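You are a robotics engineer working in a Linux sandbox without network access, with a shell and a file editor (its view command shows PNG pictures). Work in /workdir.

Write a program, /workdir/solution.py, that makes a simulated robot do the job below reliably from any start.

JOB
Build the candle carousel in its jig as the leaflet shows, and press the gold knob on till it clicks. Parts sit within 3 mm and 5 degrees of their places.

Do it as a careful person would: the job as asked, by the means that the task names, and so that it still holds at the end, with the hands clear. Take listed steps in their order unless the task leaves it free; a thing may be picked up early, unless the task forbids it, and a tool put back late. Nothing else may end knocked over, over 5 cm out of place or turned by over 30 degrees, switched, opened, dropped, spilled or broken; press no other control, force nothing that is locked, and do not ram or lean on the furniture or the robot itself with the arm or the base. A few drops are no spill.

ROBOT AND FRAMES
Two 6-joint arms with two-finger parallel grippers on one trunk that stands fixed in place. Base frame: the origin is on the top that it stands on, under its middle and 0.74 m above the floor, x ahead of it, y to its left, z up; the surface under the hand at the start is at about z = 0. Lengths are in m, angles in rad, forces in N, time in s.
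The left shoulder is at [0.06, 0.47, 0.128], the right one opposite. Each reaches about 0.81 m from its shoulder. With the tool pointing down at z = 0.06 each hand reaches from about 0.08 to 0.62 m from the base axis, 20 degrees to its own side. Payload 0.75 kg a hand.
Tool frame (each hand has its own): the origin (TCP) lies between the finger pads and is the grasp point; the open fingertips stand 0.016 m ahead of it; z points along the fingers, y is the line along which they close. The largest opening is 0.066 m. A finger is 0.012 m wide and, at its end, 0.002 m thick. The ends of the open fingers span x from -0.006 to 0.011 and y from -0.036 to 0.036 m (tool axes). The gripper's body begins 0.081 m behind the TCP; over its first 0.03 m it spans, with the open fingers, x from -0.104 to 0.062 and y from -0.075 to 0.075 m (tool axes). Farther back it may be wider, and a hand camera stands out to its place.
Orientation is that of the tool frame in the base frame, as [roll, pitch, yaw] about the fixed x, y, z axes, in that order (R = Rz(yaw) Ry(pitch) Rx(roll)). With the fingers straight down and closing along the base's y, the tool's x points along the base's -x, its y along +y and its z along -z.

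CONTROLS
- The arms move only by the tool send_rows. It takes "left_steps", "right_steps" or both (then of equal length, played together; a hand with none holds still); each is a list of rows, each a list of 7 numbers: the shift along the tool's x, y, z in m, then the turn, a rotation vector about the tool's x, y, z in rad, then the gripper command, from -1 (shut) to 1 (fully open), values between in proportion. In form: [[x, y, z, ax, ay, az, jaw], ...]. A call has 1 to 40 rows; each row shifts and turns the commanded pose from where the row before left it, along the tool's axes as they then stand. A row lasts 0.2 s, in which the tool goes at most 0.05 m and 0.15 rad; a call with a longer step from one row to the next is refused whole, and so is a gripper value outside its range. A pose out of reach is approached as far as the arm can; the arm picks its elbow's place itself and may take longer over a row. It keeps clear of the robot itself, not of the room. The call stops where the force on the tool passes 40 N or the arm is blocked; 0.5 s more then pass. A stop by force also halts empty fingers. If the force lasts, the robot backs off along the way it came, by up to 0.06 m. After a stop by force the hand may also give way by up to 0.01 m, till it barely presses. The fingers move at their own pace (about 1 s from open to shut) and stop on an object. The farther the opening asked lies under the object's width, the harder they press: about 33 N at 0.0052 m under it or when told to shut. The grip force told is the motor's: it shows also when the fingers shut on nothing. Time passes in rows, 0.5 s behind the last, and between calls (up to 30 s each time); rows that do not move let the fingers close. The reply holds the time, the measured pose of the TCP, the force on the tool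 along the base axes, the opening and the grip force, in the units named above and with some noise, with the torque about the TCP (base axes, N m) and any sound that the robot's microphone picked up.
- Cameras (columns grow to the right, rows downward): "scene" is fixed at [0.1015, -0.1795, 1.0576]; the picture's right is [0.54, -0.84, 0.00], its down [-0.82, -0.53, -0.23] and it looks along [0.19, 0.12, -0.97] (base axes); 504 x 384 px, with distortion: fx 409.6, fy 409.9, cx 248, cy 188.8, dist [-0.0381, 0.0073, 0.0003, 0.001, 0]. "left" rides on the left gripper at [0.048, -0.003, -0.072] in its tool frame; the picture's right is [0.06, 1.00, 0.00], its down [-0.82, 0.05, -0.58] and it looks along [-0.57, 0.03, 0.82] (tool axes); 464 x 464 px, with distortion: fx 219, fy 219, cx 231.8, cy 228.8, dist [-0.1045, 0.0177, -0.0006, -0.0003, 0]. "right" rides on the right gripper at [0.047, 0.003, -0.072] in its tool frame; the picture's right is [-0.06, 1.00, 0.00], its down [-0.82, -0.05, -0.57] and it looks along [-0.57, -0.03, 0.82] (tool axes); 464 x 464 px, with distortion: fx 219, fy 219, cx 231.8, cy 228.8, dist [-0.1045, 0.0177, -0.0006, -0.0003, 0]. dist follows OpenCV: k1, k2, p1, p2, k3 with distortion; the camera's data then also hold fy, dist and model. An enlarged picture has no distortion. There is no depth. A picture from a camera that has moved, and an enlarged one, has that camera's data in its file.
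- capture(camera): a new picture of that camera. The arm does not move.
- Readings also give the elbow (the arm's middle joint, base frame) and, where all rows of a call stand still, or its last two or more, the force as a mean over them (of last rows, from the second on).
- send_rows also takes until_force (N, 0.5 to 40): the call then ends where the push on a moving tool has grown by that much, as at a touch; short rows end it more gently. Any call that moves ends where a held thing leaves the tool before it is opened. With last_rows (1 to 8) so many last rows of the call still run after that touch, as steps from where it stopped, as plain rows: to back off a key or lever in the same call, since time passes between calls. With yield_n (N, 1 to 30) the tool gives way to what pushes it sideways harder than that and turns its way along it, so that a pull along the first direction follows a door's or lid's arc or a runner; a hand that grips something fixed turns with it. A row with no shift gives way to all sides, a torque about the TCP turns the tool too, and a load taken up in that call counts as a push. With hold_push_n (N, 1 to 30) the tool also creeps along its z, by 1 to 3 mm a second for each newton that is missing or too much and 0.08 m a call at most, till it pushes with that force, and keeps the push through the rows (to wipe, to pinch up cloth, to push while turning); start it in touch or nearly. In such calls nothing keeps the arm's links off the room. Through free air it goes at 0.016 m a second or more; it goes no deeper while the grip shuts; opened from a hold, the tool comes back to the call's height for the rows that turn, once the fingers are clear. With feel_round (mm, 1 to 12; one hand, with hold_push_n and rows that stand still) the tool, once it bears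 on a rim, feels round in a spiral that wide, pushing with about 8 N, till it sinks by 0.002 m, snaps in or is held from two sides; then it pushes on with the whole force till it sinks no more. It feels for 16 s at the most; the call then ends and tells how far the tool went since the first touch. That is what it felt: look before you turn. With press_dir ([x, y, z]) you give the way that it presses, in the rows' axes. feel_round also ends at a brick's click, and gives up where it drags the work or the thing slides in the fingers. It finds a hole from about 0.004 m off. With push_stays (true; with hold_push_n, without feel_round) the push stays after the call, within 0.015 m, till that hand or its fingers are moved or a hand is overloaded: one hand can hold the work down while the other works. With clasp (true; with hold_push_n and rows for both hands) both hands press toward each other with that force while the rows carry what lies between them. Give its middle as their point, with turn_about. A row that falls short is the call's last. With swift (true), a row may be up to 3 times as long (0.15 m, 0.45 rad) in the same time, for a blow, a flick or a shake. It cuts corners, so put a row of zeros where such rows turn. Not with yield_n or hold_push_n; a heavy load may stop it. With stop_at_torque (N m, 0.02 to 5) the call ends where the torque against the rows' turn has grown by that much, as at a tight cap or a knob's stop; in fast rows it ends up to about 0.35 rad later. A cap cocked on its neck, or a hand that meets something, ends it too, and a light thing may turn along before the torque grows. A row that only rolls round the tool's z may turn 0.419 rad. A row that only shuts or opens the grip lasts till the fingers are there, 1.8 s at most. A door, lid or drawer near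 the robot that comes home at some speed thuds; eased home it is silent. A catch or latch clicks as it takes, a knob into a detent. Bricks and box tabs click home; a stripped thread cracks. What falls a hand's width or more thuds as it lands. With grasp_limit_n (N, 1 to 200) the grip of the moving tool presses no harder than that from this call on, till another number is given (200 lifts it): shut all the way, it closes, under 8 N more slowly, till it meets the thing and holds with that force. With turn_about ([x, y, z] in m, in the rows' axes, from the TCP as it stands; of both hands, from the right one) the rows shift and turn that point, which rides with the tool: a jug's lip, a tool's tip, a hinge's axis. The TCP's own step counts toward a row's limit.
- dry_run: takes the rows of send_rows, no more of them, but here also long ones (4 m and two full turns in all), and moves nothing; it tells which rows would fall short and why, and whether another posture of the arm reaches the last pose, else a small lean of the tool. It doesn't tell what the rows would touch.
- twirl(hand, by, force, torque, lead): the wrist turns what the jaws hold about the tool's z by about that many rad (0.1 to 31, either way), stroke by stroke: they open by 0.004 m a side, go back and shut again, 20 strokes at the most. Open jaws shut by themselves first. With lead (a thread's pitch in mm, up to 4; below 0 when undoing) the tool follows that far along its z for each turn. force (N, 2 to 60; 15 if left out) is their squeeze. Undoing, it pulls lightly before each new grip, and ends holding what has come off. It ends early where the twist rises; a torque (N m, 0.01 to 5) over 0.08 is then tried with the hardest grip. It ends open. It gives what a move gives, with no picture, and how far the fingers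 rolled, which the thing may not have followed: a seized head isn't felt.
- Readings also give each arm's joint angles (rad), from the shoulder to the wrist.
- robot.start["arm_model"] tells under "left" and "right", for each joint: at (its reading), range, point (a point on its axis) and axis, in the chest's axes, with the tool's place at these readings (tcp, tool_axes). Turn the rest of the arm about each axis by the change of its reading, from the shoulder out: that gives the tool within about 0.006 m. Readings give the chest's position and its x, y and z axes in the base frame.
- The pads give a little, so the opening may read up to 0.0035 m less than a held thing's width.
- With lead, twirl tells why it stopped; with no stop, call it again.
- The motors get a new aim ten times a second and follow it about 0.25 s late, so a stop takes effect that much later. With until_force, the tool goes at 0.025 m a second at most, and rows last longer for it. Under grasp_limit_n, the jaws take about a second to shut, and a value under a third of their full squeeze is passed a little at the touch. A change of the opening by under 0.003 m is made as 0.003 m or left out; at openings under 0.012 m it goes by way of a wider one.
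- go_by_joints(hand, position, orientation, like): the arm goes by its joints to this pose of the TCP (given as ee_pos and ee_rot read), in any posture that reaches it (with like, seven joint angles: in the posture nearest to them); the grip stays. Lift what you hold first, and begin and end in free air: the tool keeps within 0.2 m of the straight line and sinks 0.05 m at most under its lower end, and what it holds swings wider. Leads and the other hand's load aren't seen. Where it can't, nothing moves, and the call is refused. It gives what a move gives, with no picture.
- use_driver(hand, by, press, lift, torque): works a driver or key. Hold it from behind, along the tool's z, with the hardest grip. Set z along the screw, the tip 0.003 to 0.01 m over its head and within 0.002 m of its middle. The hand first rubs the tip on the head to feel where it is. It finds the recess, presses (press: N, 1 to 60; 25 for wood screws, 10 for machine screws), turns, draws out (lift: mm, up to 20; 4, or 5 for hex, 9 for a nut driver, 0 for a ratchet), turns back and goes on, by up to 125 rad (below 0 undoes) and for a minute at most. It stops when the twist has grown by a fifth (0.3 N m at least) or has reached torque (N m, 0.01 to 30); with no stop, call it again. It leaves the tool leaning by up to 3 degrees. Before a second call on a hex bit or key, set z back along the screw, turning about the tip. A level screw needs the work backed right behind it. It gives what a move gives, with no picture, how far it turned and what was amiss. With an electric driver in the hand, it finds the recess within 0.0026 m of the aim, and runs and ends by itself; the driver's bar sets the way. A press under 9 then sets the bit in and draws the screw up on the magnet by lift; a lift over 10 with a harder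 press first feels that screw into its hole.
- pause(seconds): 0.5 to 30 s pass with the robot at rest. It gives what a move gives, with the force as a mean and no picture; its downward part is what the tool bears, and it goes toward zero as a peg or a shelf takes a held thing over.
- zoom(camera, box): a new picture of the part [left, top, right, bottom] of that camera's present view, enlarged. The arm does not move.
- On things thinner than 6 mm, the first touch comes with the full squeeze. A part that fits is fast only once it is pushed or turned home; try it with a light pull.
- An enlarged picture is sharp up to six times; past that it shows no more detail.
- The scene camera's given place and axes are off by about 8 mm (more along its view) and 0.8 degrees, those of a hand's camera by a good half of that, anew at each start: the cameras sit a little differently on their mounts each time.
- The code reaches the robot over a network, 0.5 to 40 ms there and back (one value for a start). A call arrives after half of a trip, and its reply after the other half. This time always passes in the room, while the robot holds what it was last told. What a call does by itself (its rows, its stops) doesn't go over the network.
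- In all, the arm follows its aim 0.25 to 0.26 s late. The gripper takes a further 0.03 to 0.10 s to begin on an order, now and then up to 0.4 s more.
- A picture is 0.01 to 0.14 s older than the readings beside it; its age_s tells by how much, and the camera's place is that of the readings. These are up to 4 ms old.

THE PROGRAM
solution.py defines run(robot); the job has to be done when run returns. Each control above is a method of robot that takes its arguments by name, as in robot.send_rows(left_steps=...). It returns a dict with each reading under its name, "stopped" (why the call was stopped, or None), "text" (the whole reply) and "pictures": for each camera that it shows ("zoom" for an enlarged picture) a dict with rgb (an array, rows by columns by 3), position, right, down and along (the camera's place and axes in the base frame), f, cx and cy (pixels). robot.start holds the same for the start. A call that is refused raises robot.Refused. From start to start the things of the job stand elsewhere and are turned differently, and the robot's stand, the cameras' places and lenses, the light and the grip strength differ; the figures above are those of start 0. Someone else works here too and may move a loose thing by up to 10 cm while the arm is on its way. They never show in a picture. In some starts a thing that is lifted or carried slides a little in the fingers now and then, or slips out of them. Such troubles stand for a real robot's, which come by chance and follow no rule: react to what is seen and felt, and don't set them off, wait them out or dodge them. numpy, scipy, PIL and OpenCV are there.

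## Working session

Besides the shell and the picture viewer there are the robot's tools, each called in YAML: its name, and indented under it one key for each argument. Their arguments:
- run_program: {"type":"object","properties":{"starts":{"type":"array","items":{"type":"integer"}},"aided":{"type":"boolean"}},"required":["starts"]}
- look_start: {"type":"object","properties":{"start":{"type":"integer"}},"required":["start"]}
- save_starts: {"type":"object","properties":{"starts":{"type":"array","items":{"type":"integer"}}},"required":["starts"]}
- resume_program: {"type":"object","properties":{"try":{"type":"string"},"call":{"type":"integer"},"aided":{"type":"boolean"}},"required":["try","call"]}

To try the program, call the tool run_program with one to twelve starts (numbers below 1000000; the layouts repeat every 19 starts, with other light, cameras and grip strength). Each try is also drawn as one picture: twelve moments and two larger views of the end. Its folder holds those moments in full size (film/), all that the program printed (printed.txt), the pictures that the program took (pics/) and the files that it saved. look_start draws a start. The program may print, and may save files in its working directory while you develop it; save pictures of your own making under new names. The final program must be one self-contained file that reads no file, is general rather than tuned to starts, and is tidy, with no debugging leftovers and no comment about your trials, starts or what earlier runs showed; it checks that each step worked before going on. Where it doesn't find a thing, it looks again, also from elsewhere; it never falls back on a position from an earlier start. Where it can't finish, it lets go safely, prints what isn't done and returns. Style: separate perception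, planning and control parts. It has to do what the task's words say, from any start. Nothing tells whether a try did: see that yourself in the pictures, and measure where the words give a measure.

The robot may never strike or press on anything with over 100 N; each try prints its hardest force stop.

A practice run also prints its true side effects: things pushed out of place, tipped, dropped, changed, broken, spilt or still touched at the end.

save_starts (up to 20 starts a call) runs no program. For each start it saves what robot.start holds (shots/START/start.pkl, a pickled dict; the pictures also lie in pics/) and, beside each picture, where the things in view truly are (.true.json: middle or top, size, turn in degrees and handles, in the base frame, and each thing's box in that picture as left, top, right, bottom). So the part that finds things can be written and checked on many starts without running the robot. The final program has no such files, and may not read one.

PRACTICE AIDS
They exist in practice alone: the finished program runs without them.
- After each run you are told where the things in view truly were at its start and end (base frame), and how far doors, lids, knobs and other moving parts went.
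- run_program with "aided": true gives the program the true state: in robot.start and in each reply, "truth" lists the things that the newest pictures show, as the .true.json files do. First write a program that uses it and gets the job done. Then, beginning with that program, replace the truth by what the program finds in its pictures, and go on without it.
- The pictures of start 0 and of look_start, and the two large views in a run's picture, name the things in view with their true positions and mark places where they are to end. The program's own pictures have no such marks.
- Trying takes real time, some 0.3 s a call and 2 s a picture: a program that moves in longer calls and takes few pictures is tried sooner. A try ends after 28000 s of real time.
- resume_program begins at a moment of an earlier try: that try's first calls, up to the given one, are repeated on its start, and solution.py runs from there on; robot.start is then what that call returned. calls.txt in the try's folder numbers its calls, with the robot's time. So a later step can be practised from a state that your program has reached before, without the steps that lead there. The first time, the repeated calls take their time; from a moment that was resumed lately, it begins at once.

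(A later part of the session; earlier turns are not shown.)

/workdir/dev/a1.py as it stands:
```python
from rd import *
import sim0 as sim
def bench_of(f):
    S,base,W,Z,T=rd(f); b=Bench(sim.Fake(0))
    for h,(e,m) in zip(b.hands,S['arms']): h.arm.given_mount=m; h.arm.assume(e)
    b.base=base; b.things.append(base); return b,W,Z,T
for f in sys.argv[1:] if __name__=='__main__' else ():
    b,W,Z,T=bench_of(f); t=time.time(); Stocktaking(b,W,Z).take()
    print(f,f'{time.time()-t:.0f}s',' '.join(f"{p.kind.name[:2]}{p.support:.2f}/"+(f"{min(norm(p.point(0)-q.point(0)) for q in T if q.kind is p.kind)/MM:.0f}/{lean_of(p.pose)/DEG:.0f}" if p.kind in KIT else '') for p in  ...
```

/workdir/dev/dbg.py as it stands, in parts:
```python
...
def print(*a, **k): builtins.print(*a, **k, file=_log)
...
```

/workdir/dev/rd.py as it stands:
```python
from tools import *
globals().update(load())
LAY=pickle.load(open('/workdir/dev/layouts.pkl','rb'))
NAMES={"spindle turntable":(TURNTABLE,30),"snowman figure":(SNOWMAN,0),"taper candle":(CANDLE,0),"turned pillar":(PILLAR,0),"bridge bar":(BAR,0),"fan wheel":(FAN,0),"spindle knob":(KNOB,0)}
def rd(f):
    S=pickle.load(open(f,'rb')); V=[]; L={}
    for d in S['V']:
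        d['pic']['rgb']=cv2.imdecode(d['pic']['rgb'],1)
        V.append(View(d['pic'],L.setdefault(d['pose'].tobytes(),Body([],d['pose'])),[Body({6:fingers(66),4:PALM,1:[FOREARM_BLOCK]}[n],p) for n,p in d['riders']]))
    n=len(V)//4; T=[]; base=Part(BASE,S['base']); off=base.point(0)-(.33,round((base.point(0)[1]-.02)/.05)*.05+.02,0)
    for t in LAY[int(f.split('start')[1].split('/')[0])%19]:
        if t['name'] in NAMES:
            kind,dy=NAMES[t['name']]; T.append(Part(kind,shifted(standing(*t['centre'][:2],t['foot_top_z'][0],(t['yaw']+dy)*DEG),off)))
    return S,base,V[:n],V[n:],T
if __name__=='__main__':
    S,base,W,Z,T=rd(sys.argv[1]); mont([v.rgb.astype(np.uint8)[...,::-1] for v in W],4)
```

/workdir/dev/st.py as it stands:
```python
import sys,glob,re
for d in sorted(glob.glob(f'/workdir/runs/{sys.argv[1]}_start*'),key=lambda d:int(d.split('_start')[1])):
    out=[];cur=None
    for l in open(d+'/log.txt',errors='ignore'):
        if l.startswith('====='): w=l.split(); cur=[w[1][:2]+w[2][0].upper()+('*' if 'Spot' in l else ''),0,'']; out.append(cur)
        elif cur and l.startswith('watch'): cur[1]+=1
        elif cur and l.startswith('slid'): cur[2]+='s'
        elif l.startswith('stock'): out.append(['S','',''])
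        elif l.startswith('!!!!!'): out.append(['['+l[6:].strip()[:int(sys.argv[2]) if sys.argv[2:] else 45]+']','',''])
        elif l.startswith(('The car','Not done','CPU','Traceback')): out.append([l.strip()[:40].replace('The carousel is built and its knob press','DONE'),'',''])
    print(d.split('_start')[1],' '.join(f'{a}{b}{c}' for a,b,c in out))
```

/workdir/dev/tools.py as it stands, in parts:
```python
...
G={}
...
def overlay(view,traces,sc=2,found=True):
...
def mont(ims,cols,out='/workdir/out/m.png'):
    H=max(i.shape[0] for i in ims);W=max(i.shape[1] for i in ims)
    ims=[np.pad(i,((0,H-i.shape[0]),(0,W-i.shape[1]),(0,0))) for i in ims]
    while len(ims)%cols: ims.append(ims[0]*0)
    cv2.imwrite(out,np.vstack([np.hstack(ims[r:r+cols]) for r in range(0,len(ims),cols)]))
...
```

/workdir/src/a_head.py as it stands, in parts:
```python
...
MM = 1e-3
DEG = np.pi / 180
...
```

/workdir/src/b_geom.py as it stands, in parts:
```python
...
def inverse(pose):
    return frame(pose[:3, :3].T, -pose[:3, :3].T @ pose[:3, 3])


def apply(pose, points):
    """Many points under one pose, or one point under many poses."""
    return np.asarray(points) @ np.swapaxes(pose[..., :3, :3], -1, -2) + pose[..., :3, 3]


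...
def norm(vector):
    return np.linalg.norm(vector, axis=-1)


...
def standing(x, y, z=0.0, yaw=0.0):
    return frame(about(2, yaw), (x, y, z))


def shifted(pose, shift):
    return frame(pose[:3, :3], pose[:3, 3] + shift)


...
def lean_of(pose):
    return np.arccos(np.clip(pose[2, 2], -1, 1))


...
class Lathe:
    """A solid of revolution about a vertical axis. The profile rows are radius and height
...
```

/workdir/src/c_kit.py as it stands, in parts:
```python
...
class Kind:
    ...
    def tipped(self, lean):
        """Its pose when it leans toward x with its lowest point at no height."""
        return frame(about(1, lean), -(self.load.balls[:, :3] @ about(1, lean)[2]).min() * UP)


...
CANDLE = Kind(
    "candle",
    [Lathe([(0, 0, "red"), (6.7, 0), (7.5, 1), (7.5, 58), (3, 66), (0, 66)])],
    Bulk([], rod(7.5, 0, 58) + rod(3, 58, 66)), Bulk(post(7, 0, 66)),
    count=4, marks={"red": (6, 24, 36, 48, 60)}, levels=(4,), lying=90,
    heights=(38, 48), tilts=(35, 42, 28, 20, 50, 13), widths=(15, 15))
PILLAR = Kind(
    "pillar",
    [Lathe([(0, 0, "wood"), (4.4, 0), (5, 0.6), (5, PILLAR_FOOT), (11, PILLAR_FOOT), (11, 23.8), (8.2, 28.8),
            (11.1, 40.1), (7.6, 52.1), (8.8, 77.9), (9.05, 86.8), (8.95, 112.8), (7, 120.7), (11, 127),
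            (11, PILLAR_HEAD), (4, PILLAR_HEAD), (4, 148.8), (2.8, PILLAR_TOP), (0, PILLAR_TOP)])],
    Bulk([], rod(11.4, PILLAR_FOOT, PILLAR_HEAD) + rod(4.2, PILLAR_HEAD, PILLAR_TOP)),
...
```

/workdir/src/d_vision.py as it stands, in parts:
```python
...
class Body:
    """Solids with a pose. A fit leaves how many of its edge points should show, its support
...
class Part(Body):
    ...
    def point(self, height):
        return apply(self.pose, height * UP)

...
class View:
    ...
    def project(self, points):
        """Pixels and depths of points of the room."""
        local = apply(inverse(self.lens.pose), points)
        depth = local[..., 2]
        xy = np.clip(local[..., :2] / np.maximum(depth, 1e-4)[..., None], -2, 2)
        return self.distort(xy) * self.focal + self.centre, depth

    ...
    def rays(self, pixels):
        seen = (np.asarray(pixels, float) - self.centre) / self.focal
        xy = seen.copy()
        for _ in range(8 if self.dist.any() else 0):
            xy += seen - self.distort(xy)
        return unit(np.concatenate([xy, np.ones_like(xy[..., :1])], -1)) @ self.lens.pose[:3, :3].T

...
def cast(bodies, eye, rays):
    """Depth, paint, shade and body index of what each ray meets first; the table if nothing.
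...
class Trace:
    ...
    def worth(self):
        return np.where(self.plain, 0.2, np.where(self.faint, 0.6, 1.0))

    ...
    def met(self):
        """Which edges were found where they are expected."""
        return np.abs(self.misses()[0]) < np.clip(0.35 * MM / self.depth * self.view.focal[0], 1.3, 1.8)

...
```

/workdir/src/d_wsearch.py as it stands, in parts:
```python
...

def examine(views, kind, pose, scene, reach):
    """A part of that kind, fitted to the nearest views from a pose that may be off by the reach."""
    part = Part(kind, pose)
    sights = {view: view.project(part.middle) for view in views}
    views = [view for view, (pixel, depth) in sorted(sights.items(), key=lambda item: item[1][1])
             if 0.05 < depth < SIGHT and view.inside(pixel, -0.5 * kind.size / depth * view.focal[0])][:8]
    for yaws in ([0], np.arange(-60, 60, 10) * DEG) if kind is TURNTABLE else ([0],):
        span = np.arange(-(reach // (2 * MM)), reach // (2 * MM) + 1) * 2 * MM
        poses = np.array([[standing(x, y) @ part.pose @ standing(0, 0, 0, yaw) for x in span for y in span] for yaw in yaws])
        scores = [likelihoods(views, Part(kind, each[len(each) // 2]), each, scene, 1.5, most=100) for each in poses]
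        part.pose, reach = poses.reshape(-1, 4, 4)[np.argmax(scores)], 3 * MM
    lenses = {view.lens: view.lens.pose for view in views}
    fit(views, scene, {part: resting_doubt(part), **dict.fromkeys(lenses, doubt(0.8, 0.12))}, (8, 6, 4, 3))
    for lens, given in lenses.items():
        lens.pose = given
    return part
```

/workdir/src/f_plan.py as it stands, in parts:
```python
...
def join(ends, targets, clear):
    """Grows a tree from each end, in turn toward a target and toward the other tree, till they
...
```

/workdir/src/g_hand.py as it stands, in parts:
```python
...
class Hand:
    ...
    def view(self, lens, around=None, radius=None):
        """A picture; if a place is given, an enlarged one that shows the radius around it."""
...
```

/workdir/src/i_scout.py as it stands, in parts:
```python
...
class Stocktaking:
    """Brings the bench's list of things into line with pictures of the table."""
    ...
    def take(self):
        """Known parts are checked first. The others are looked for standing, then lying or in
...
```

run_program:
  starts: [40,41,42,43]

```text
start 40: the program ran to its end; ended at 1148 s after 995 calls; force stops 0; side effects: none; picture: runs/026_start40/film.png
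truly, at the start (base frame, m): spindle turntable middle [0.124, -0.016, 0.089], turned 31.0 degrees; snowman figure middle [0.282, 0.163, 0.028], turned 33.0 degrees; snowman figure middle [0.318, 0.252, 0.028], turned 74.0 degrees; snowman figure middle [0.182, 0.156, 0.028], turned 19.0 degrees; taper candle middle [0.46, -0.172, 0.038], turned -90.0 degrees; taper candle middle [0.46, -0.227, 0.038], turned -90.0 degrees; taper candle middle [0.46, -0.282, 0.038], turned -90.0 degrees; taper candle middle [0.46, -0.337, 0.038], turned -90.0 degrees; turned pillar middle [0.385, 0.193, 0.082], turned -90.0 degrees; turned pillar middle [0.385, 0.127, 0.082], turned -90.0 degrees; bridge bar middle [0.515, 0.222, 0.006], turned 115.0 degrees; fan wheel middle [0.283, -0.298, 0.013], turned -136.0 degrees; spindle knob middle [0.527, 0.003, 0.018], turned -47.0 degrees; carousel base middle [0.33, -0.03, 0.024], turned -90.0 degrees; ball knob middle [0.352, 0.435, 0.01], turned 0.0 degrees; ball knob middle [0.408, 0.435, 0.01], turned 0.0 degrees
truly, at the end (base frame, m): spindle turntable middle [0.33, -0.03, 0.115], turned -60.0 degrees; snowman figure middle [0.303, -0.045, 0.062], turned -9.0 degrees; snowman figure middle [0.357, -0.045, 0.062], turned 81.0 degrees; snowman figure middle [0.33, 0.001, 0.062], turned 117.0 degrees; taper candle middle [0.393, -0.092, 0.056], turned -83.0 degrees; taper candle middle [0.268, 0.032, 0.056], turned 166.0 degrees; taper candle middle [0.268, -0.092, 0.056], turned -135.0 degrees; taper candle middle [0.393, 0.032, 0.056], turned -25.0 degrees; turned pillar middle [0.33, 0.04, 0.084], turned 14.0 degrees; turned pillar middle [0.33, -0.1, 0.084], turned 28.0 degrees; bridge bar middle [0.33, -0.03, 0.153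], turned 90.0 degrees; fan wheel middle [0.33, -0.03, 0.18], turned 146.0 degrees; spindle knob middle [0.33, -0.03, 0.211], turned -48.0 degrees; ball knob middle [0.352, 0.435, 0.01], turned 0.0 degrees; ball knob middle [0.296, 0.435, 0.01], turned 0.0 degrees; ball knob middle [0.408, 0.435, 0.01], turned 0.0 degrees

start 41: the program ran to its end; ended at 1415 s after 1026 calls; force stops 1, the hardest at 43 N; side effects: none; picture: runs/026_start41/film.png
truly, at the start (base frame, m): spindle turntable middle [0.498, 0.001, 0.089], turned -57.0 degrees; snowman figure middle [0.371, 0.423, 0.028], turned -50.0 degrees; snowman figure middle [0.362, 0.365, 0.028], turned -26.0 degrees; snowman figure middle [0.076, 0.143, 0.028], turned 106.0 degrees; taper candle middle [0.46, -0.122, 0.038], turned -90.0 degrees; taper candle middle [0.46, -0.177, 0.038], turned -90.0 degrees; taper candle middle [0.46, -0.232, 0.038], turned -90.0 degrees; taper candle middle [0.46, -0.287, 0.038], turned -90.0 degrees; turned pillar middle [0.385, 0.243, 0.082], turned -90.0 degrees; turned pillar middle [0.385, 0.177, 0.082], turned -90.0 degrees; bridge bar middle [0.513, 0.259, 0.006], turned -88.0 degrees; fan wheel middle [0.173, -0.187, 0.013], turned 158.0 degrees; spindle knob middle [0.526, -0.346, 0.018], turned -73.0 degrees; carousel base middle [0.33, 0.02, 0.024], turned -90.0 degrees; carousel leaflet middle [0.679, 0.02, 0.133], turned -90.0 degrees
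truly, at the end (base frame, m): spindle turntable middle [0.329, 0.019, 0.115], turned -44.0 degrees; snowman figure middle [0.321, 0.049, 0.062], turned 123.0 degrees; snowman figure middle [0.308, -0.003, 0.062], turned -36.0 degrees; snowman figure middle [0.359, 0.012, 0.062], turned 115.0 degrees; taper candle middle [0.391, 0.082, 0.056], turned 45.0 degrees; taper candle middle [0.267, 0.081, 0.056], turned -51.0 degrees; taper candle middle [0.391, -0.043, 0.056], turned 55.0 degrees; taper candle middle [0.267, -0.043, 0.056], turned -147.0 degrees; turned pillar middle [0.403, 0.261, 0.082], turned -87.0 degrees; turned pillar middle [0.329, -0.051, 0.084], turned -21.0 degrees; bridge bar middle [0.513, 0.259, 0.006], turned -88.0 degrees; fan wheel middle [0.173, -0.187, 0.013], turned 158.0 degrees; spindle knob middle [0.526, -0.346, 0.018], turned -73.0 degrees; ball knob middle [0.296, 0.485, 0.01], turned 0.0 degrees; ball knob middle [0.352, 0.485, 0.01], turned 0.0 degrees; ball knob middle [0.24, 0.485, 0.01], turned 0.0 degrees

start 42: the program ran to its end; ended at 1788 s after 1336 calls; force stops 0; side effects: none; picture: runs/026_start42/film.png
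truly, at the start (base frame, m): spindle turntable middle [0.111, -0.172, 0.089], turned -161.0 degrees; snowman figure middle [0.263, 0.14, 0.028], turned -45.0 degrees; snowman figure middle [0.295, 0.089, 0.028], turned -119.0 degrees; snowman figure middle [0.089, -0.064, 0.028], turned 42.0 degrees; taper candle middle [0.46, -0.322, 0.038], turned -90.0 degrees; taper candle middle [0.46, -0.377, 0.038], turned -90.0 degrees; taper candle middle [0.46, -0.432, 0.038], turned -90.0 degrees; taper candle middle [0.46, -0.487, 0.038], turned -90.0 degrees; turned pillar middle [0.385, 0.043, 0.082], turned -90.0 degrees; turned pillar middle [0.385, -0.023, 0.082], turned -90.0 degrees; bridge bar middle [0.506, -0.155, 0.006], turned -64.0 degrees; fan wheel middle [0.298, -0.491, 0.013], turned -100.0 degrees; spindle knob middle [0.197, -0.27, 0.018], turned 63.0 degrees; tin roof middle [0.465, 0.41, 0.035], turned -90.0 degrees; square top frame middle [0.3, 0.41, 0.017], turned -90.0 degrees; lantern base middle [0.32, 0.61, 0.015], turned -90.0 degrees
truly, at the end (base frame, m): spindle turntable middle [0.33, -0.18, 0.115], turned 92.0 degrees; snowman figure middle [0.316, -0.207, 0.062], turned -32.0 degrees; snowman figure middle [0.361, -0.179, 0.062], turned -10.0 degrees; snowman figure middle [0.314, -0.153, 0.062], turned 164.0 degrees; taper candle middle [0.268, -0.241, 0.056], turned -36.0 degrees; taper candle middle [0.268, -0.117, 0.056], turned -52.0 degrees; taper candle middle [0.393, -0.117, 0.056], turned 166.0 degrees; taper candle middle [0.392, -0.242, 0.056], turned 173.0 degrees; turned pillar middle [0.33, -0.11, 0.084], turned -83.0 degrees; turned pillar middle [0.33, -0.25, 0.084], turned 23.0 degrees; bridge bar middle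 [0.33, -0.179, 0.153], turned -90.0 degrees; fan wheel middle [0.33, -0.18, 0.18], turned 77.0 degrees; spindle knob middle [0.33, -0.18, 0.211], turned 171.0 degrees; square top frame middle [0.3, 0.41, 0.017], turned -90.0 degrees; tin roof middle [0.465, 0.41, 0.035], turned -90.0 degrees; ball knob middle [0.296, 0.285, 0.01], turned 0.0 degrees

start 43: the program ran to its end; ended at 1258 s after 1021 calls; force stops 0; side effects: none; picture: runs/026_start43/film.png
truly, at the start (base frame, m): spindle turntable middle [0.127, 0.152, 0.089], turned 92.0 degrees; snowman figure middle [0.325, 0.197, 0.028], turned 121.0 degrees; snowman figure middle [0.459, 0.303, 0.028], turned 57.0 degrees; snowman figure middle [0.486, -0.053, 0.028], turned -96.0 degrees; taper candle middle [0.46, -0.122, 0.038], turned -90.0 degrees; taper candle middle [0.46, -0.177, 0.038], turned -90.0 degrees; taper candle middle [0.46, -0.232, 0.038], turned -90.0 degrees; taper candle middle [0.46, -0.287, 0.038], turned -90.0 degrees; turned pillar middle [0.385, 0.243, 0.082], turned -90.0 degrees; turned pillar middle [0.385, 0.177, 0.082], turned -90.0 degrees; bridge bar middle [0.337, 0.375, 0.006], turned 159.0 degrees; fan wheel middle [0.169, -0.207, 0.013], turned 118.0 degrees; spindle knob middle [0.484, 0.158, 0.018], turned 111.0 degrees; carousel base middle [0.33, 0.02, 0.024], turned -90.0 degrees; carousel leaflet middle [0.643, -0.044, 0.133], turned -90.0 degrees; ball knob middle [0.352, 0.485, 0.01], turned 0.0 degrees
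truly, at the end (base frame, m): spindle turntable middle [0.33, 0.02, 0.115], turned 28.0 degrees; snowman figure middle [0.345, -0.008, 0.062], turned -173.0 degrees; snowman figure middle [0.299, 0.02, 0.062], turned -163.0 degrees; snowman figure middle [0.346, 0.046, 0.062], turned -168.0 degrees; taper candle middle [0.391, 0.082, 0.056], turned 45.0 degrees; taper candle middle [0.267, -0.042, 0.056], turned -63.0 degrees; taper candle middle [0.267, 0.082, 0.056], turned 25.0 degrees; taper candle middle [0.391, -0.042, 0.056], turned 92.0 degrees; turned pillar middle [0.33, 0.09, 0.084], turned 121.0 degrees; turned pillar middle [0.33, -0.051, 0.084], turned -142.0 degrees; bridge bar middle [0.329, 0.02, 0.153], turned 90.0 degrees; fan wheel middle [0.33, 0.02, 0.18], turned 125.0 degrees; spindle knob middle [0.33, 0.02, 0.211], turned 169.0 degrees; ball knob middle [0.352, 0.485, 0.01], turned 0.0 degrees; ball knob middle [0.296, 0.485, 0.01], turned 0.0 degrees; ball knob middle [0.408, 0.485, 0.01], turned 0.0 degrees
```

```bash
cd /workdir && python3 dev/st.py 026 70; grep -n -A60 '===== pillar' runs/026_start41/log.txt | grep -v ' fit ' | tail -n +1 | cut -c1-210 | sed 's/np.float64//g; s/array//g; s/  */ /g' | head -90
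```

```text
40 S tuR5 snR5 snL5 snL6 caR5 caR5 caR5 caR6 piL5 piL10 baL12 faR5 knL7 S DONE CPU 230 t=1148 call 995
41 S S tuL5 snR6 snL0 [the left arm was stopped: stopped in row 5 (left hand): the force on t] S snL5 snL6 caR5 caR5 caR7 caR7 piL7 [no hand can take a pillar to its place @ move call 759] S [no hand can take a pillar to its place @ move call 815] S [no hand can take a pillar to its place @ move call 868] S [no hand can take a pillar to its place @ move call 921] S [no hand can take a pillar to its place @ move call 973] S [no hand can take a pillar to its place @ move call 1026] Not done, still to fit: 1 x bar, 1 x fan CPU 313 t=1414 call 1026
42 S tuR5 snR5 snR8 snL5 caR5 caR5 caR6 caR6 piR6 piL6 baR11 faR5 knR6 S S S [no hand can take a snowman to its place @ move call 1071] S [no hand can take a snowman to its place @ move call 1125] S [no hand can take a snowman to its place @ move call 1177] S [no hand can take a snowman to its place @ move call 1230] S [no hand can take a snowman to its place @ move call 1283] S [no hand can take a snowman to its place @ move call 1336] Not done, still to fit: 1 x pillar, 1 x  CPU 419 t=1788 call 1336
43 S tuR5 snL5 snR5 snL8 caR6 caR6 caR9 caR5 piL5 piL5 baL10 faL6 knL7 S DONE CPU 267 t=1258 call 1021
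401:===== pillar left Seat [389.26 176.97 7.58] -> [331.42 -51.08 9. ] tilt 42 merit 2.4 t=970 call 686
403-inspect pillar [387.5 176.06 7.19] lean 0.1 yaw -0 sup 0.65 moved 2.0
405-inspect pillar [387.68 176.08 7.12] lean 0.1 yaw -0 sup 0.67 moved 0.3
406- run short 0.5 miss 2.1 load 0.0
407- run short 0.0 miss 0.7 load 0.0
409-inspect pillar [387.58 175.92 6.68] lean 0.5 yaw -0 sup 0.65 moved 1.5
410- run short 0.3 miss 0.3 load 0.0
411-gripped 16.4 t=987 call 699
413-watch 0.70 d=0.7 [389.02 175.15 35.64] w=16.4 fz=-3.4 t=988 call 702
419-watch 0.53 d=1.0 (([ 3.12, 53.91]), 'lean 0.3') w=16.4 fz=0.4 t=1011 call 711
420- run short -0.1 miss 0.8 load 0.0
421- run short -1.4 miss 1.6 load 0.0
422- run short -0.9 miss 0.3 load 0.0
423- run short 0.0 miss 0.1 load 0.0
424- run short 1.1 miss 0.8 load 0.0
426-watch 0.64 d=0.5 (([ 1.05, 17.26]), 'lean 0.1') w=16.4 fz=1.7 t=1027 call 721
427- run short -0.3 miss 1.1 load 0.0
428- run short 0.7 miss 1.0 load 0.0
429- run short -1.2 miss 0.7 load 0.0
430- run short 0.5 miss 0.7 load 0.0
431- run short 0.6 miss 0.6 load 0.0
433-watch 0.67 d=0.3 (([ 0.94, 16.4 ]), 'lean 0.2') w=16.4 fz=1.8 t=1040 call 731
434- run short -1.2 miss 0.8 load 0.0
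435- run short 0.4 miss 0.4 load 0.0
437-watch 0.67 d=0.4 (([ 0.18, 16.31]), 'lean 0.2') w=16.4 fz=2.5 t=1046 call 738
438- go_on short 0.2 miss 0.6 load -1.1
440-watch 0.68 d=1.1 (([0.23, 8.88]), 'lean 0.2') w=16.4 fz=1.4 t=1049 call 744
441- go_on short -0.2 miss 0.8 load 0.2
443-watch 0.75 d=1.0 (([ 0.32, -0.01]), 'lean 0.1') w=16.4 fz=2.7 t=1052 call 751
444-> release left t=1052 call 751
446-confirm 0.70 [ 0.07 -0.1 ] lean 0.3 t=1058 call 759
447-!!!!! no hand can take a pillar to its place @ move call 759
448-Mishap: no hand can take a pillar to its place.
449-> clear left t=1058 call 759
450-> withdraw left t=1058 call 759
451-> clear right t=1061 call 760
452-> withdraw right t=1061 call 760
453-stock 10 views cpu 15 t=1135 call 815
454- base [331.94 18.92 0. ] lean 0.0 yaw -0 sup 0.82
455- leaflet [682.9 17.81 1.32] lean 0.3 yaw -1 sup 0.60
456- bar [517.22 256.9 -0.08] lean 0.5 yaw -89 sup 0.95
457- turntable [331.94 18.92 26. ] lean 0.0 yaw -15 sup 1.08 seated
458- fan [ 172.73 -186.34 -0.07] lean 0.1 yaw 0 sup 0.66
459- pillar [331.42 -51.08 9. ] lean 0.0 yaw 67 sup 1.12 seated
460- snowman [361.94 11.12 34. ] lean 0.0 yaw -8 sup 1.02 seated
461- snowman [310.19 -3.17 34. ] lean 0.0 yaw -13 sup 1.04 seated
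```

```bash
cd /workdir && cat > dev/sh.sh <<'EOF'
#!/bin/sh
# sh.sh RUN from to   (log lines without fits)
sed -n "$2,$3p" /workdir/runs/$1/log.txt | grep -v '^  fit ' | sed 's/np.float64//g; s/array//g; s/  */ /g; s/[][(),'"'"']//g' | cut -c1-${4:-200}
EOF
chmod +x dev/sh.sh; grep -n 'stock\|=====\|!!!!' runs/026_start41/log.txt | cut -c1-250 | head -20; n=$(grep -n '!!!!' runs/026_start41/log.txt | head -1 | cut -d: -f1); dev/sh.sh 026_start41 $((n-12)) $((n+28)) 500; echo; n=$(grep -n '^stock' runs/026_start42/log.txt | sed -n 2p | cut -d: -f1);  dev/sh.sh 026_start42 $n $((n+52))
```

```text
24:stock 10 views cpu 39 t=181 call 110
40:stock 16 views cpu 9 t=260 call 143
57:===== turntable left Seat [499.83  -0.48   0.37] -> [331.94  18.92  26.  ] tilt 45 merit 2.9 t=260 call 143
86:===== snowman right Seat [ 78.76 143.56   0.06] -> [361.74  10.39  34.  ] tilt 45 merit 2.2 t=322 call 195
141:===== snowman left Seat [366.94 363.59   0.27] -> [310.53  -3.8   34.16] tilt 45 merit 2.4 t=423 call 260
144:!!!!! the left arm was stopped: stopped in row 5 (left hand): the force on the tool passed its limit at 43 N (the readings are from after the stop); the commanded pose is now the measured one @ grasp/line/follow/send call 264
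150:stock 10 views cpu 9 t=512 call 322
167:===== snowman left Seat [367.09 363.77   0.41] -> [310.92  -3.87  34.  ] tilt 45 merit 2.7 t=512 call 322
212:===== snowman left Seat [376.04 421.92  -0.11] -> [323.62  49.12  33.99] tilt 38 merit 2.5 t=602 call 373
256:===== candle right Seat [ 461.08 -124.75    4.15] -> [394.4   80.45  23.  ] tilt 55 merit 1.0 t=689 call 436
286:===== candle right Seat [ 459.62 -287.36    3.31] -> [269.48 -42.62  23.  ] tilt 36 merit 2.9 t=748 call 490
316:===== candle right Seat [ 460.08 -178.45    3.94] -> [270.4   81.38  23.  ] tilt 34 merit 2.9 t=805 call 543
359:===== candle right Seat [ 459.26 -231.92    3.48] -> [393.47 -43.55  23.  ] tilt 33 merit 3.0 t=890 call 616
401:===== pillar left Seat [389.26 176.97   7.58] -> [331.42 -51.08   9.  ] tilt 42 merit 2.4 t=970 call 686
447:!!!!! no hand can take a pillar to its place @ move call 759
453:stock 10 views cpu 15 t=1135 call 815
470:!!!!! no hand can take a pillar to its place @ move call 815
476:stock 10 views cpu 7 t=1216 call 868
493:!!!!! no hand can take a pillar to its place @ move call 868
499:stock 10 views cpu 7 t=1285 call 921
watch 0.68 d=0.2 0.37 2.11 lean 0.3 w=18.3 fz=2.1 t=414 call 246
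 go_on short -0.4 miss 0.6 load 2.6
watch 0.71 d=0.3 0.1  0.23 lean 1.9 w=18.3 fz=3.2 t=418 call 252
> release right t=418 call 252
confirm 0.78 0.14 0.07 lean 0.2 t=423 call 260
===== snowman left Seat 366.94 363.59 0.27 -> 310.53 -3.8 34.16 tilt 45 merit 2.4 t=423 call 260
inspect snowman 367.12 362.45 0.88 lean 0.0 yaw -9 sup 0.70 moved 1.5
!!!!! the left arm was stopped: stopped in row 5 left hand: the force on the tool passed its limit at 43 N the readings are from after the stop; the commanded pose is now the measured one @ grasp/line/follow/send call 264
Mishap: the left arm was stopped: stopped in row 5 left hand: the force on the tool passed its limit at 43 N the readings are from after the stop; the commanded pose is now the measured one.
> clear left t=433 call 264
> withdraw left t=433 call 264
> clear right t=435 call 265
> withdraw right t=435 call 265
stock 10 views cpu 9 t=512 call 322
 base 331.94 18.92 0.  lean 0.0 yaw -0 sup 0.93
 leaflet 682.9 17.81 1.32 lean 0.3 yaw -1 sup 0.60
 bar 516.91 256.77 0.13 lean 0.3 yaw -89 sup 0.94
 turntable 331.94 18.92 26.  lean 0.0 yaw -13 sup 1.13 seated
 fan  172.81 -186.44 0.1  lean 0.1 yaw 1 sup 0.68
 pillar 389.26 176.97 7.58 lean 0.4 yaw -0 sup 0.47
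 snowman 362.18 12.11 34.  lean 0.0 yaw -8 sup 1.09 seated
 snowman 367.09 363.77 0.41 lean 0.1 yaw -5 sup 0.76
 snowman 376.04 421.92 -0.11 lean 0.3 yaw 5 sup 0.78
 candle  460.08 -178.45 3.94 lean 1.4 yaw 0 sup 0.93
 candle  461.08 -124.75 4.15 lean 0.1 yaw 0 sup 0.90
 candle  459.26 -231.92 3.48 lean 2.2 yaw 0 sup 0.93
 candle  459.62 -287.36 3.31 lean 1.7 yaw 0 sup 0.95
 knob  525.22 -348.01 -0.67 lean 0.2 yaw 8 sup 0.89
 pillar  451.83 -167.32 8.19 lean 92.2 yaw 89 sup 0.69
slow survey 14
===== snowman left Seat 367.09 363.77 0.41 -> 310.92 -3.87 34.  tilt 45 merit 2.7 t=512 call 322
inspect snowman 366.33 362.74 1.01 lean 0.2 yaw -8 sup 0.74 moved 1.6
inspect snowman 366.56 362.9 0.84 lean 0.3 yaw -4 sup 0.73 moved 0.3
 run short 0.3 miss 1.5 load 0.0

stock 10 views cpu 32 t=1242 call 1006
 base  332.93 -181.81 0.  lean 0.0 yaw -0 sup 0.39
 leaflet  682.7 -180.36 1.6  lean 0.2 yaw -0 sup 0.62
 bar  332.69 -181.77 147.28 lean 0.0 yaw -90 sup 0.63 seated
 turntable  332.93 -181.81 26.  lean 0.0 yaw -118 sup 0.73 seated
 fan  332.57 -181.7 166.95 lean 0.2 yaw 174 sup 0.96 seated
 pillar  332.83 -111.75 9.1  lean 0.1 yaw 7 sup 0.88 seated
 pillar  332.88 -251.78 9.46 lean 0.1 yaw 111 sup 0.57 seated
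 snowman  363.92 -180.82 34.  lean 0.0 yaw 128 sup 0.84 seated
 snowman  316.58 -155.48 34.  lean 0.0 yaw 128 sup 0.95 seated
 candle  270.9 -243.78 23.  lean 0.0 yaw 60 sup 0.93 seated
 candle  270.96 -119.78 23.  lean 0.0 yaw 37 sup 0.89 seated
 candle  394.96 -119.84 23.  lean 0.0 yaw -109 sup 1.07 seated
 candle  394.9 -243.84 23.  lean 0.0 yaw -93 sup 0.99 seated
 knob  333. -181.96 193.  lean 0.0 yaw 104 sup 1.07 seated
 snowman  350.89 -232.89 14.68 lean 95.2 yaw 15 sup 0.40
stock 16 views cpu 47 t=1316 call 1039
 base  332.93 -181.81 0.  lean 0.0 yaw -0 sup 0.39
 leaflet  682.7 -180.36 1.6  lean 0.2 yaw -0 sup 0.62
 bar  332.69 -181.77 147.28 lean 0.0 yaw -90 sup 0.64 seated
 turntable  332.93 -181.81 26.  lean 0.0 yaw -108 sup 0.57 seated
 fan  332.57 -181.7 166.95 lean 0.2 yaw 174 sup 0.97 seated
 pillar  332.88 -251.78 9.46 lean 0.1 yaw 111 sup 0.67 seated
 snowman  363.29 -175.51 34.  lean 0.0 yaw 128 sup 0.80 seated
 snowman  312.3 -158.68 34.  lean 0.0 yaw 128 sup 0.36 seated
 candle  270.9 -243.78 23.  lean 0.0 yaw 60 sup 0.69 seated
 candle  270.96 -119.78 23.  lean 0.0 yaw 37 sup 0.81 seated
 candle  394.96 -119.84 23.  lean 0.0 yaw -109 sup 1.08 seated
 candle  394.9 -243.84 23.  lean 0.0 yaw -93 sup 1.01 seated
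 knob  333. -181.96 193.  lean 0.0 yaw 104 sup 1.08 seated
 pillar  471.53 -311.97 12.71 lean 90.6 yaw 93 sup 0.57
stock 22 views cpu 39 t=1391 call 1071
 base  332.93 -181.81 0.  lean 0.0 yaw -0 sup 0.39
 leaflet  682.7 -180.36 1.6  lean 0.2 yaw -0 sup 0.62
 bar  332.69 -181.77 147.28 lean 0.0 yaw -90 sup 0.69 seated
 turntable  332.93 -181.81 26.  lean 0.0 yaw -118 sup 0.67 seated
 fan  332.57 -181.7 166.95 lean 0.2 yaw 174 sup 0.97 seated
 pillar  332.88 -251.78 9.46 lean 0.1 yaw 111 sup 0.81 seated
 snowman  363.91 -180.68 34.  lean 0.0 yaw 128 sup 0.58 seated
 snowman  316.46 -155.55 34.  lean 0.0 yaw 128 sup 0.89 seated
 candle  270.9 -243.78 23.  lean 0.0 yaw 60 sup 0.70 seated
 candle  270.96 -119.78 23.  lean 0.0 yaw 37 sup 0.77 seated
 candle  394.96 -119.84 23.  lean 0.0 yaw -109 sup 1.07 seated
 candle  394.9 -243.84 23.  lean 0.0 yaw -93 sup 1.04 seated
 knob  333. -181.96 193.  lean 0.0 yaw 104 sup 1.09 seated
 pillar  454.65 -300.57 9.31 lean 90.7 yaw 90 sup 0.57
 snowman  319.09 -208.73 35.28 lean 0.4 yaw -118 sup 0.61
slow survey 136
!!!!! no hand can take a snowman to its place @ move call 1071
Mishap: no hand can take a snowman to its place.
> clear left t=1391 call 1071
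> withdraw left t=1391 call 1071
> clear right t=1391 call 1071
```

View /workdir/runs/026_start41/film.png

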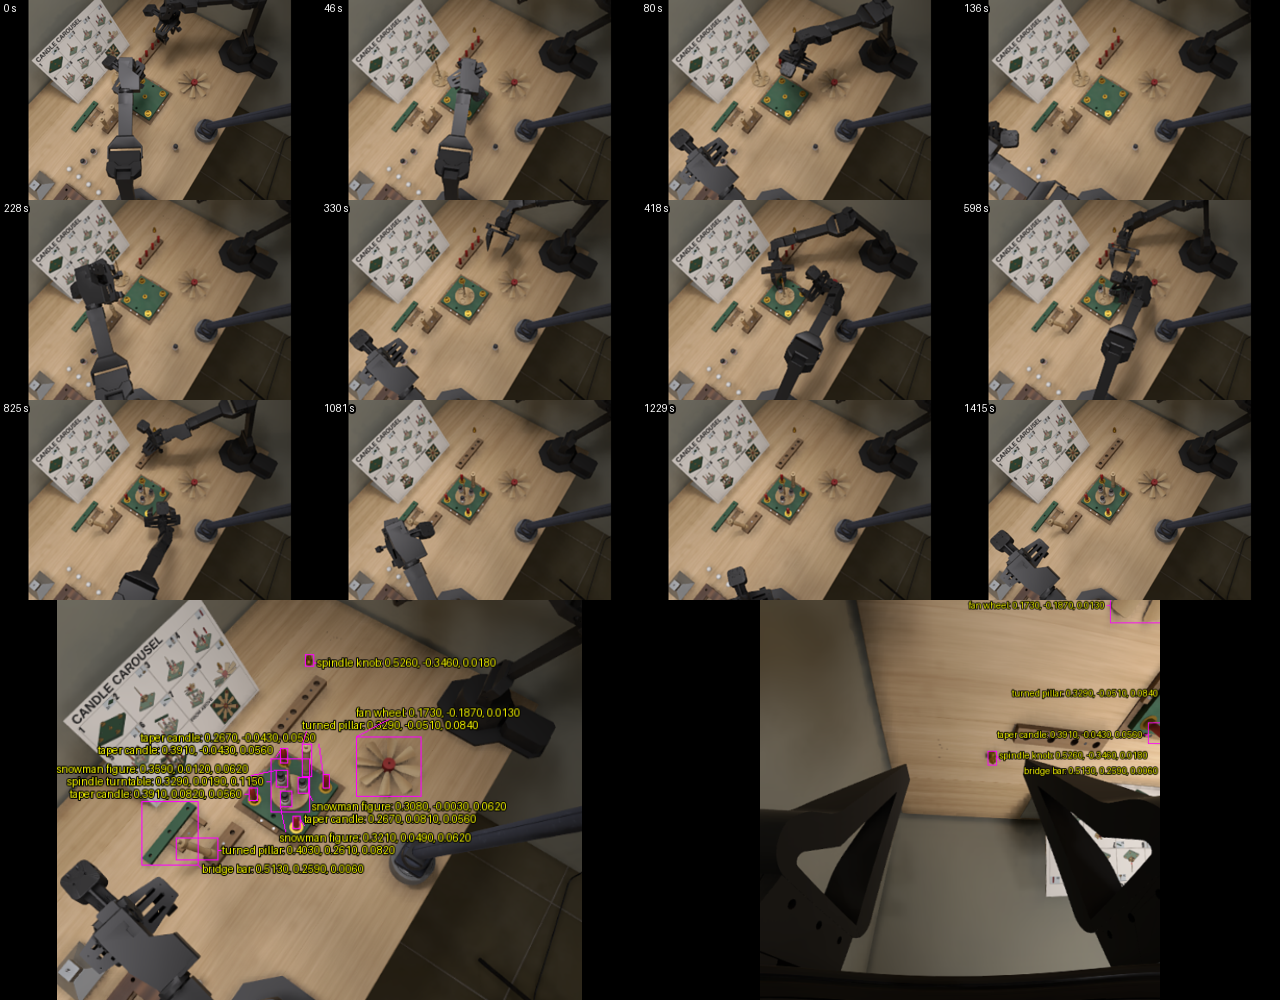

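```bash
cd /workdir && dev/sh.sh 026_start41 24 56 | grep 'pillar\|stock'; cat > dev/a2.py <<'EOF'
from a1 import *
f=sys.argv[1]; b,W,Z,T=bench_of(f); sc=[b.base]+T
ims=[]
cands=[(p.pose,[t for t in sc if t is not p]) for p in T if p.kind is PILLAR]+[(standing(.452,-.167,0,89*DEG)@PILLAR.tipped(90*DEG),sc)]
import tools
of=G['fit']; last=[]
def ff(*a,**k): last[:]=[a[0],of(*a,**k)]; return last[1]
G['fit']=ff
for pose,scene in cands:
    p=examine(Z,PILLAR,pose,scene,.012); print(p.support,p.showing,p.point(0),[(round(t.weight@t.met()/max(t.worth().sum(),1),2),len(t.points)) for t in last[1]])
    for v in last[0][:6]:
        im=overlay(v,last[1],1); c=np.clip(v.project(p.middle)[0],110,354).astype(int); ims.append(im[c[1]-110:c[1]+110,c[0]-110:c[0]+110])
mont(ims,6)
EOF
cd dev && python3 a2.py ../runs/026_start41/round0110.pkl | sed 's/np.float64//g'
```

```text
stock 10 views cpu 39 t=181 call 110
 pillar 388.72 176.24 7.14 lean 0.1 yaw 0 sup 0.48
 pillar  451.01 -166.49 9.31 lean 91.9 yaw 89 sup 0.38
stock 16 views cpu 9 t=260 call 143
 pillar 388.08 175.9 7.36 lean 0.1 yaw 0 sup 0.56
 pillar  451.83 -165.46 8.21 lean 92.5 yaw 89 sup 0.67
0.46000567917171825 131.8 [0.39 0.24 0.01] [((0.33), 6), ((0.18), 32), ((0.18), 50), ((0.59), 45), ((0.48), 36), ((0.48), 38), ((0.7), 38)]
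0.4776777909786739 167.6 [0.39 0.18 0.01] [((0.09), 36), ((0.59), 51), ((0.23), 44), ((0.28), 62), ((0.8), 80), ((0.45), 20), ((0.45), 19)]
0.14223424479365349 253.00000000000003 [ 0.43 -0.17  0.01] [((0.08), 78), ((0.07), 67), ((0.1), 66), ((0.22), 54), ((0.02), 28), ((0.0), 38), ((0.26), 74), ((0.31), 28)]
```

View /workdir/out/m.png

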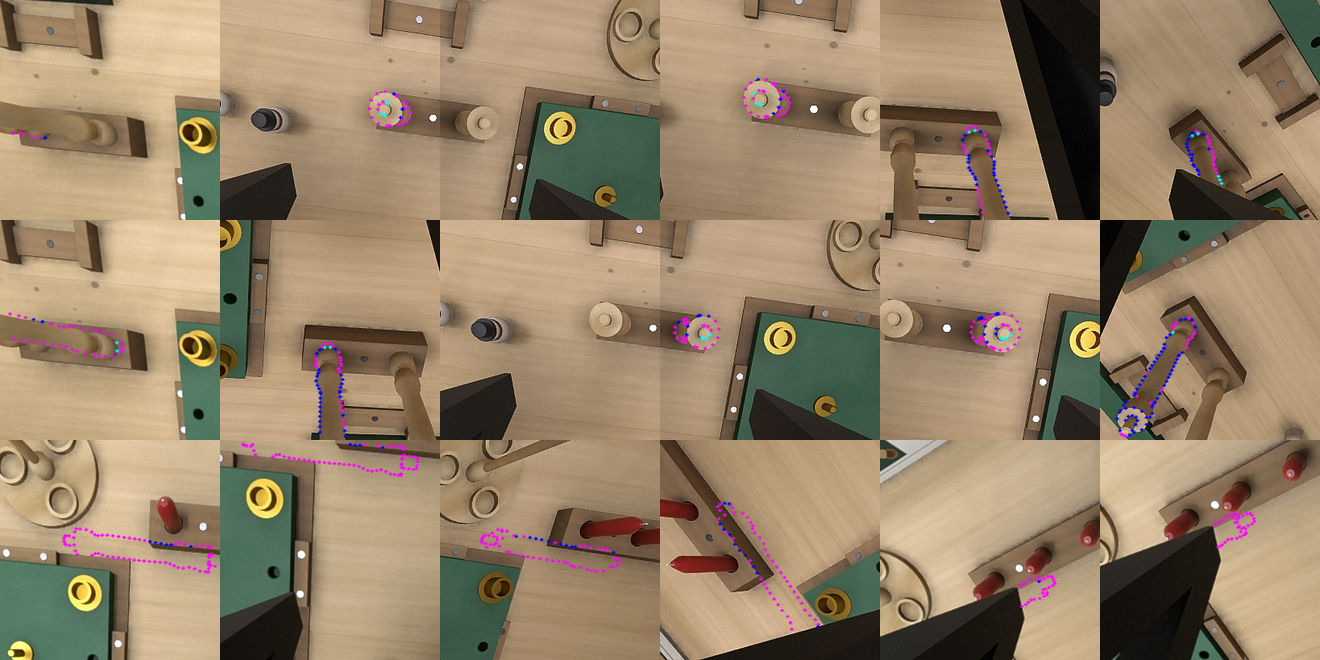

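```bash
cd /workdir/dev && cat > a3.py <<'EOF'
from a1 import *
f=sys.argv[1]; b,W,Z,T=bench_of(f)
of=G['fit']; last=[]
def ff(*a,**k): last[:]=[a[0],of(*a,**k)]; return last[1]
G['fit']=ff
oe=G['examine']; ims=[]
def ee(views,kind,pose,scene,reach):
    p=oe(views,kind,pose,scene,reach)
    if kind is PILLAR:
        d=min(norm(p.point(0)-q.point(0)) for q in T if q.kind is kind); d0=min(norm(pose[:3,3]-q.point(0)) for q in T if q.kind is kind)
        if p.support>.25 or d0<.03: print(f"{p.support:.2f} sh {p.showing:.0f} lean {lean_of(p.pose)/DEG:.0f} d0 {d0/MM:.0f} d {d/MM:.0f}",p.point(0)/MM)
        if p.support>.35 and d>.01 and len(ims)<12:
            for v in last[0][:6]:
                im=overlay(v,last[1],1); c=np.clip(v.project(p.middle)[0],110,354).astype(int); ims.append(im[c[1]-110:c[1]+110,c[0]-110:c[0]+110])
    return p
G['examine']=ee
Stocktaking(b,W,Z).take()
if ims: mont(ims,6)
EOF
python3 a3.py ../runs/026_start41/round0110.pkl; echo;  python3 a3.py ../runs/026_start41/round0143.pkl
```

```text
0.34 sh 129 lean 2 d0 10 d 3 [387.74 241.35   9.14]
0.48 sh 171 lean 0 d0 11 d 2 [388.72 176.24   7.14]
0.33 sh 228 lean 91 d0 272 d 272 [449.81 -88.89   9.38]
0.35 sh 215 lean 92 d0 294 d 301 [ 450.84 -118.18   10.36]
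0.32 sh 202 lean 91 d0 326 d 331 [ 450.8  -148.67    9.68]
0.38 sh 217 lean 92 d0 345 d 348 [ 451.01 -166.49    9.31]
0.34 sh 232 lean 91 d0 432 d 429 [ 445.99 -249.11    8.57]
0.33 sh 236 lean 94 d0 452 d 464 [ 447.56 -284.18   11.79]
0.33 sh 231 lean 93 d0 441 d 432 [ 451.85 -251.59    9.44]
0.33 sh 195 lean 91 d0 476 d 486 [ 450.16 -306.12    8.27]
0.26 sh 222 lean 91 d0 418 d 430 [ 452.52 -248.82    8.57]
0.32 sh 240 lean 90 d0 496 d 504 [ 450.44 -324.56    9.18]
0.36 sh 129 lean 88 d0 275 d 282 [448.31 -99.49   7.5 ]
0.33 sh 230 lean 98 d0 295 d 303 [ 448.7  -120.23   21.74]
0.35 sh 157 lean 88 d0 301 d 304 [ 452.26 -120.95    7.73]
0.31 sh 246 lean 97 d0 322 d 327 [ 448.57 -145.17   22.96]
0.32 sh 160 lean 84 d0 322 d 326 [ 451.36 -144.04   13.56]
0.35 sh 164 lean 96 d0 433 d 441 [ 452.78 -259.34   23.49]
0.37 sh 129 lean 86 d0 455 d 445 [ 451.37 -264.12    7.49]
0.32 sh 209 lean 89 d0 445 d 440 [ 451.64 -259.33    8.6 ]
0.29 sh 219 lean 110 d0 301 d 291 [ 440.36 -106.03   51.41]

0.57 sh 196 lean 0 d0 9 d 2 [388.87 241.88   7.32]
0.55 sh 196 lean 0 d0 8 d 2 [388.29 175.93   7.  ]
```

View /workdir/out/m.png

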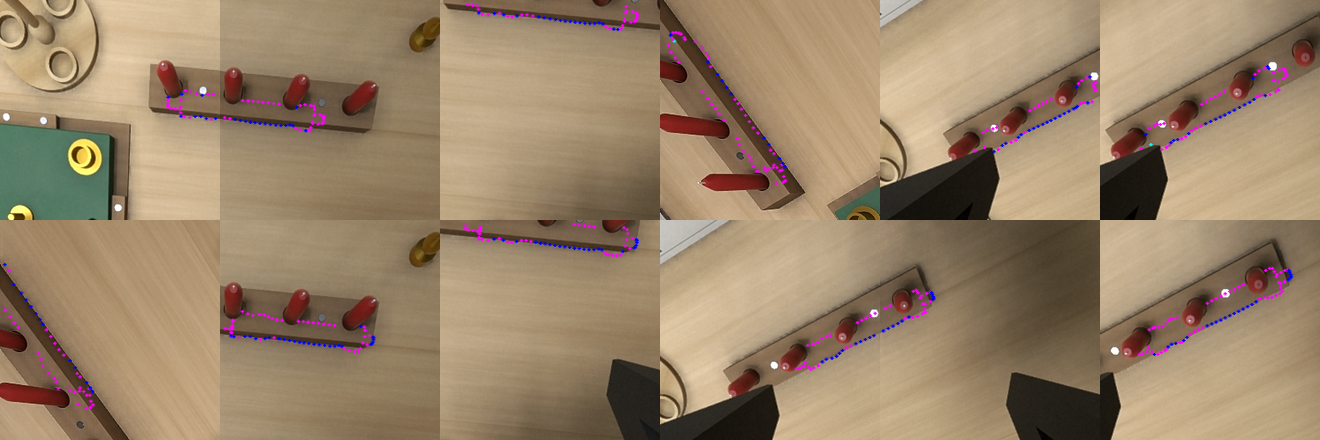

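```bash
cd /workdir/dev && cat > a4.py <<'EOF'
from a1 import *
of=G['fit']; last=[]
def ff(*a,**k): last[:]=[a[0],of(*a,**k)]; return last[1]
G['fit']=ff
def bal(p):
    tot=R=0
    for t in last[1]:
        own=lambda s:np.isfinite(np.min([so.cast(apply(inverse(p.pose),t.view.eye),t.view.rays(t.pixels+s*t.normals)@p.pose[:3,:3])[0] for so in p.solids],0))
        out=t.normals*(own(-2).astype(float)-own(2))[:,None]; w=t.weight*t.met()
        R+=norm((w-w.sum()/t.worth().sum()*t.worth())@out)
    return R/(p.showing+3)
import inspect as I
src=open('/workdir/src/d_wsearch.py').read(); src=src[src.index('def examine'):]
def variant(n):
    exec(src.replace('[:8]',f'[:{n}]').replace('def examine','def ex'),G); return G['ex']
collar=[Lathe([(0,0,'walnut'),(17,0),(17,20),(0,20)],traced=False)]
rng=np.random.default_rng(0)
for f in sys.argv[1:]:
    b,W,Z,T=bench_of(f); sc=[b.base]+T; out=[]
    for n,col in((8,0),(14,0),(14,1)):
        ex=variant(n); o=''
        for q in T:
            if q.kind is PILLAR:
                pose=shifted(q.pose,(.006,-.005,0))
                p=ex(Z,PILLAR,pose,[t for t in sc if t is not q]+([Body(collar,standing(*q.pose[:2,3]))] if col else []),.012); o+=f'{p.support:.2f}-{bal(p):.2f} '
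        c=[q for q in T if q.kind is CANDLE][0].point(0); gs=[]
        for dy in (0,-.03,-.06):
            p=ex(Z,PILLAR,standing(c[0]-.009,c[1]-.09+dy,0,89*DEG)@PILLAR.tipped(90*DEG),sc,.012); gs.append((p.support,bal(p)))
        out.append(o+'g%.2f-%.2f'%max(gs))
    print(f[8:19],' | '.join(out),flush=True)
EOF
(python3 a4.py ../runs/025_start{1,13,17,18,0}/round.pkl ../runs/026_start41/round0110.pkl &  python3 a4.py ../runs/025_start{2,4,7,9}/round.pkl $(ls ../runs/026_start40/round0*|head -1) $(ls ../runs/026_start43/round0*|head -1); wait)
```

```text
025_start2/ 0.50-0.05 0.54-0.06 g0.33-0.17 | 0.51-0.07 0.54-0.06 g0.33-0.17 | 0.60-0.07 0.62-0.05 g0.33-0.17
025_start1/ 0.49-0.06 0.38-0.05 g0.35-0.13 | 0.49-0.06 0.49-0.09 g0.35-0.16 | 0.60-0.07 0.62-0.08 g0.35-0.16
025_start4/ 0.54-0.13 0.56-0.07 g0.34-0.18 | 0.64-0.09 0.59-0.07 g0.35-0.18 | 0.72-0.08 0.67-0.08 g0.35-0.18
025_start13 0.50-0.03 0.54-0.07 g0.39-0.13 | 0.52-0.05 0.57-0.06 g0.39-0.13 | 0.61-0.07 0.64-0.06 g0.39-0.13
025_start7/ 0.57-0.07 0.62-0.05 g0.36-0.13 | 0.59-0.09 0.62-0.05 g0.29-0.17 | 0.67-0.07 0.69-0.05 g0.29-0.17
025_start17 0.53-0.06 0.50-0.09 g0.32-0.12 | 0.56-0.07 0.55-0.09 g0.31-0.13 | 0.64-0.10 0.64-0.08 g0.31-0.13
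025_start18 0.54-0.05 0.64-0.06 g0.31-0.13 | 0.56-0.06 0.63-0.06 g0.26-0.09 | 0.64-0.06 0.67-0.05 g0.26-0.09
025_start9/ 0.55-0.05 0.60-0.07 g0.32-0.10 | 0.57-0.06 0.63-0.06 g0.36-0.14 | 0.66-0.08 0.70-0.05 g0.36-0.14
025_start0/ 0.54-0.10 0.63-0.06 g0.31-0.16 | 0.56-0.10 0.61-0.07 g0.26-0.10 | 0.64-0.10 0.66-0.05 g0.26-0.10
026_start40 0.58-0.04 0.50-0.06 g0.36-0.16 | 0.61-0.04 0.51-0.07 g0.36-0.17 | 0.64-0.08 0.58-0.06 g0.36-0.17
026_start41 0.42-0.10 0.48-0.08 g0.40-0.17 | 0.50-0.11 0.56-0.07 g0.43-0.22 | 0.56-0.12 0.65-0.06 g0.43-0.22
026_start43 0.50-0.05 0.48-0.04 g0.37-0.16 | 0.56-0.04 0.58-0.06 g0.29-0.18 | 0.61-0.07 0.64-0.07 g0.29-0.18
```

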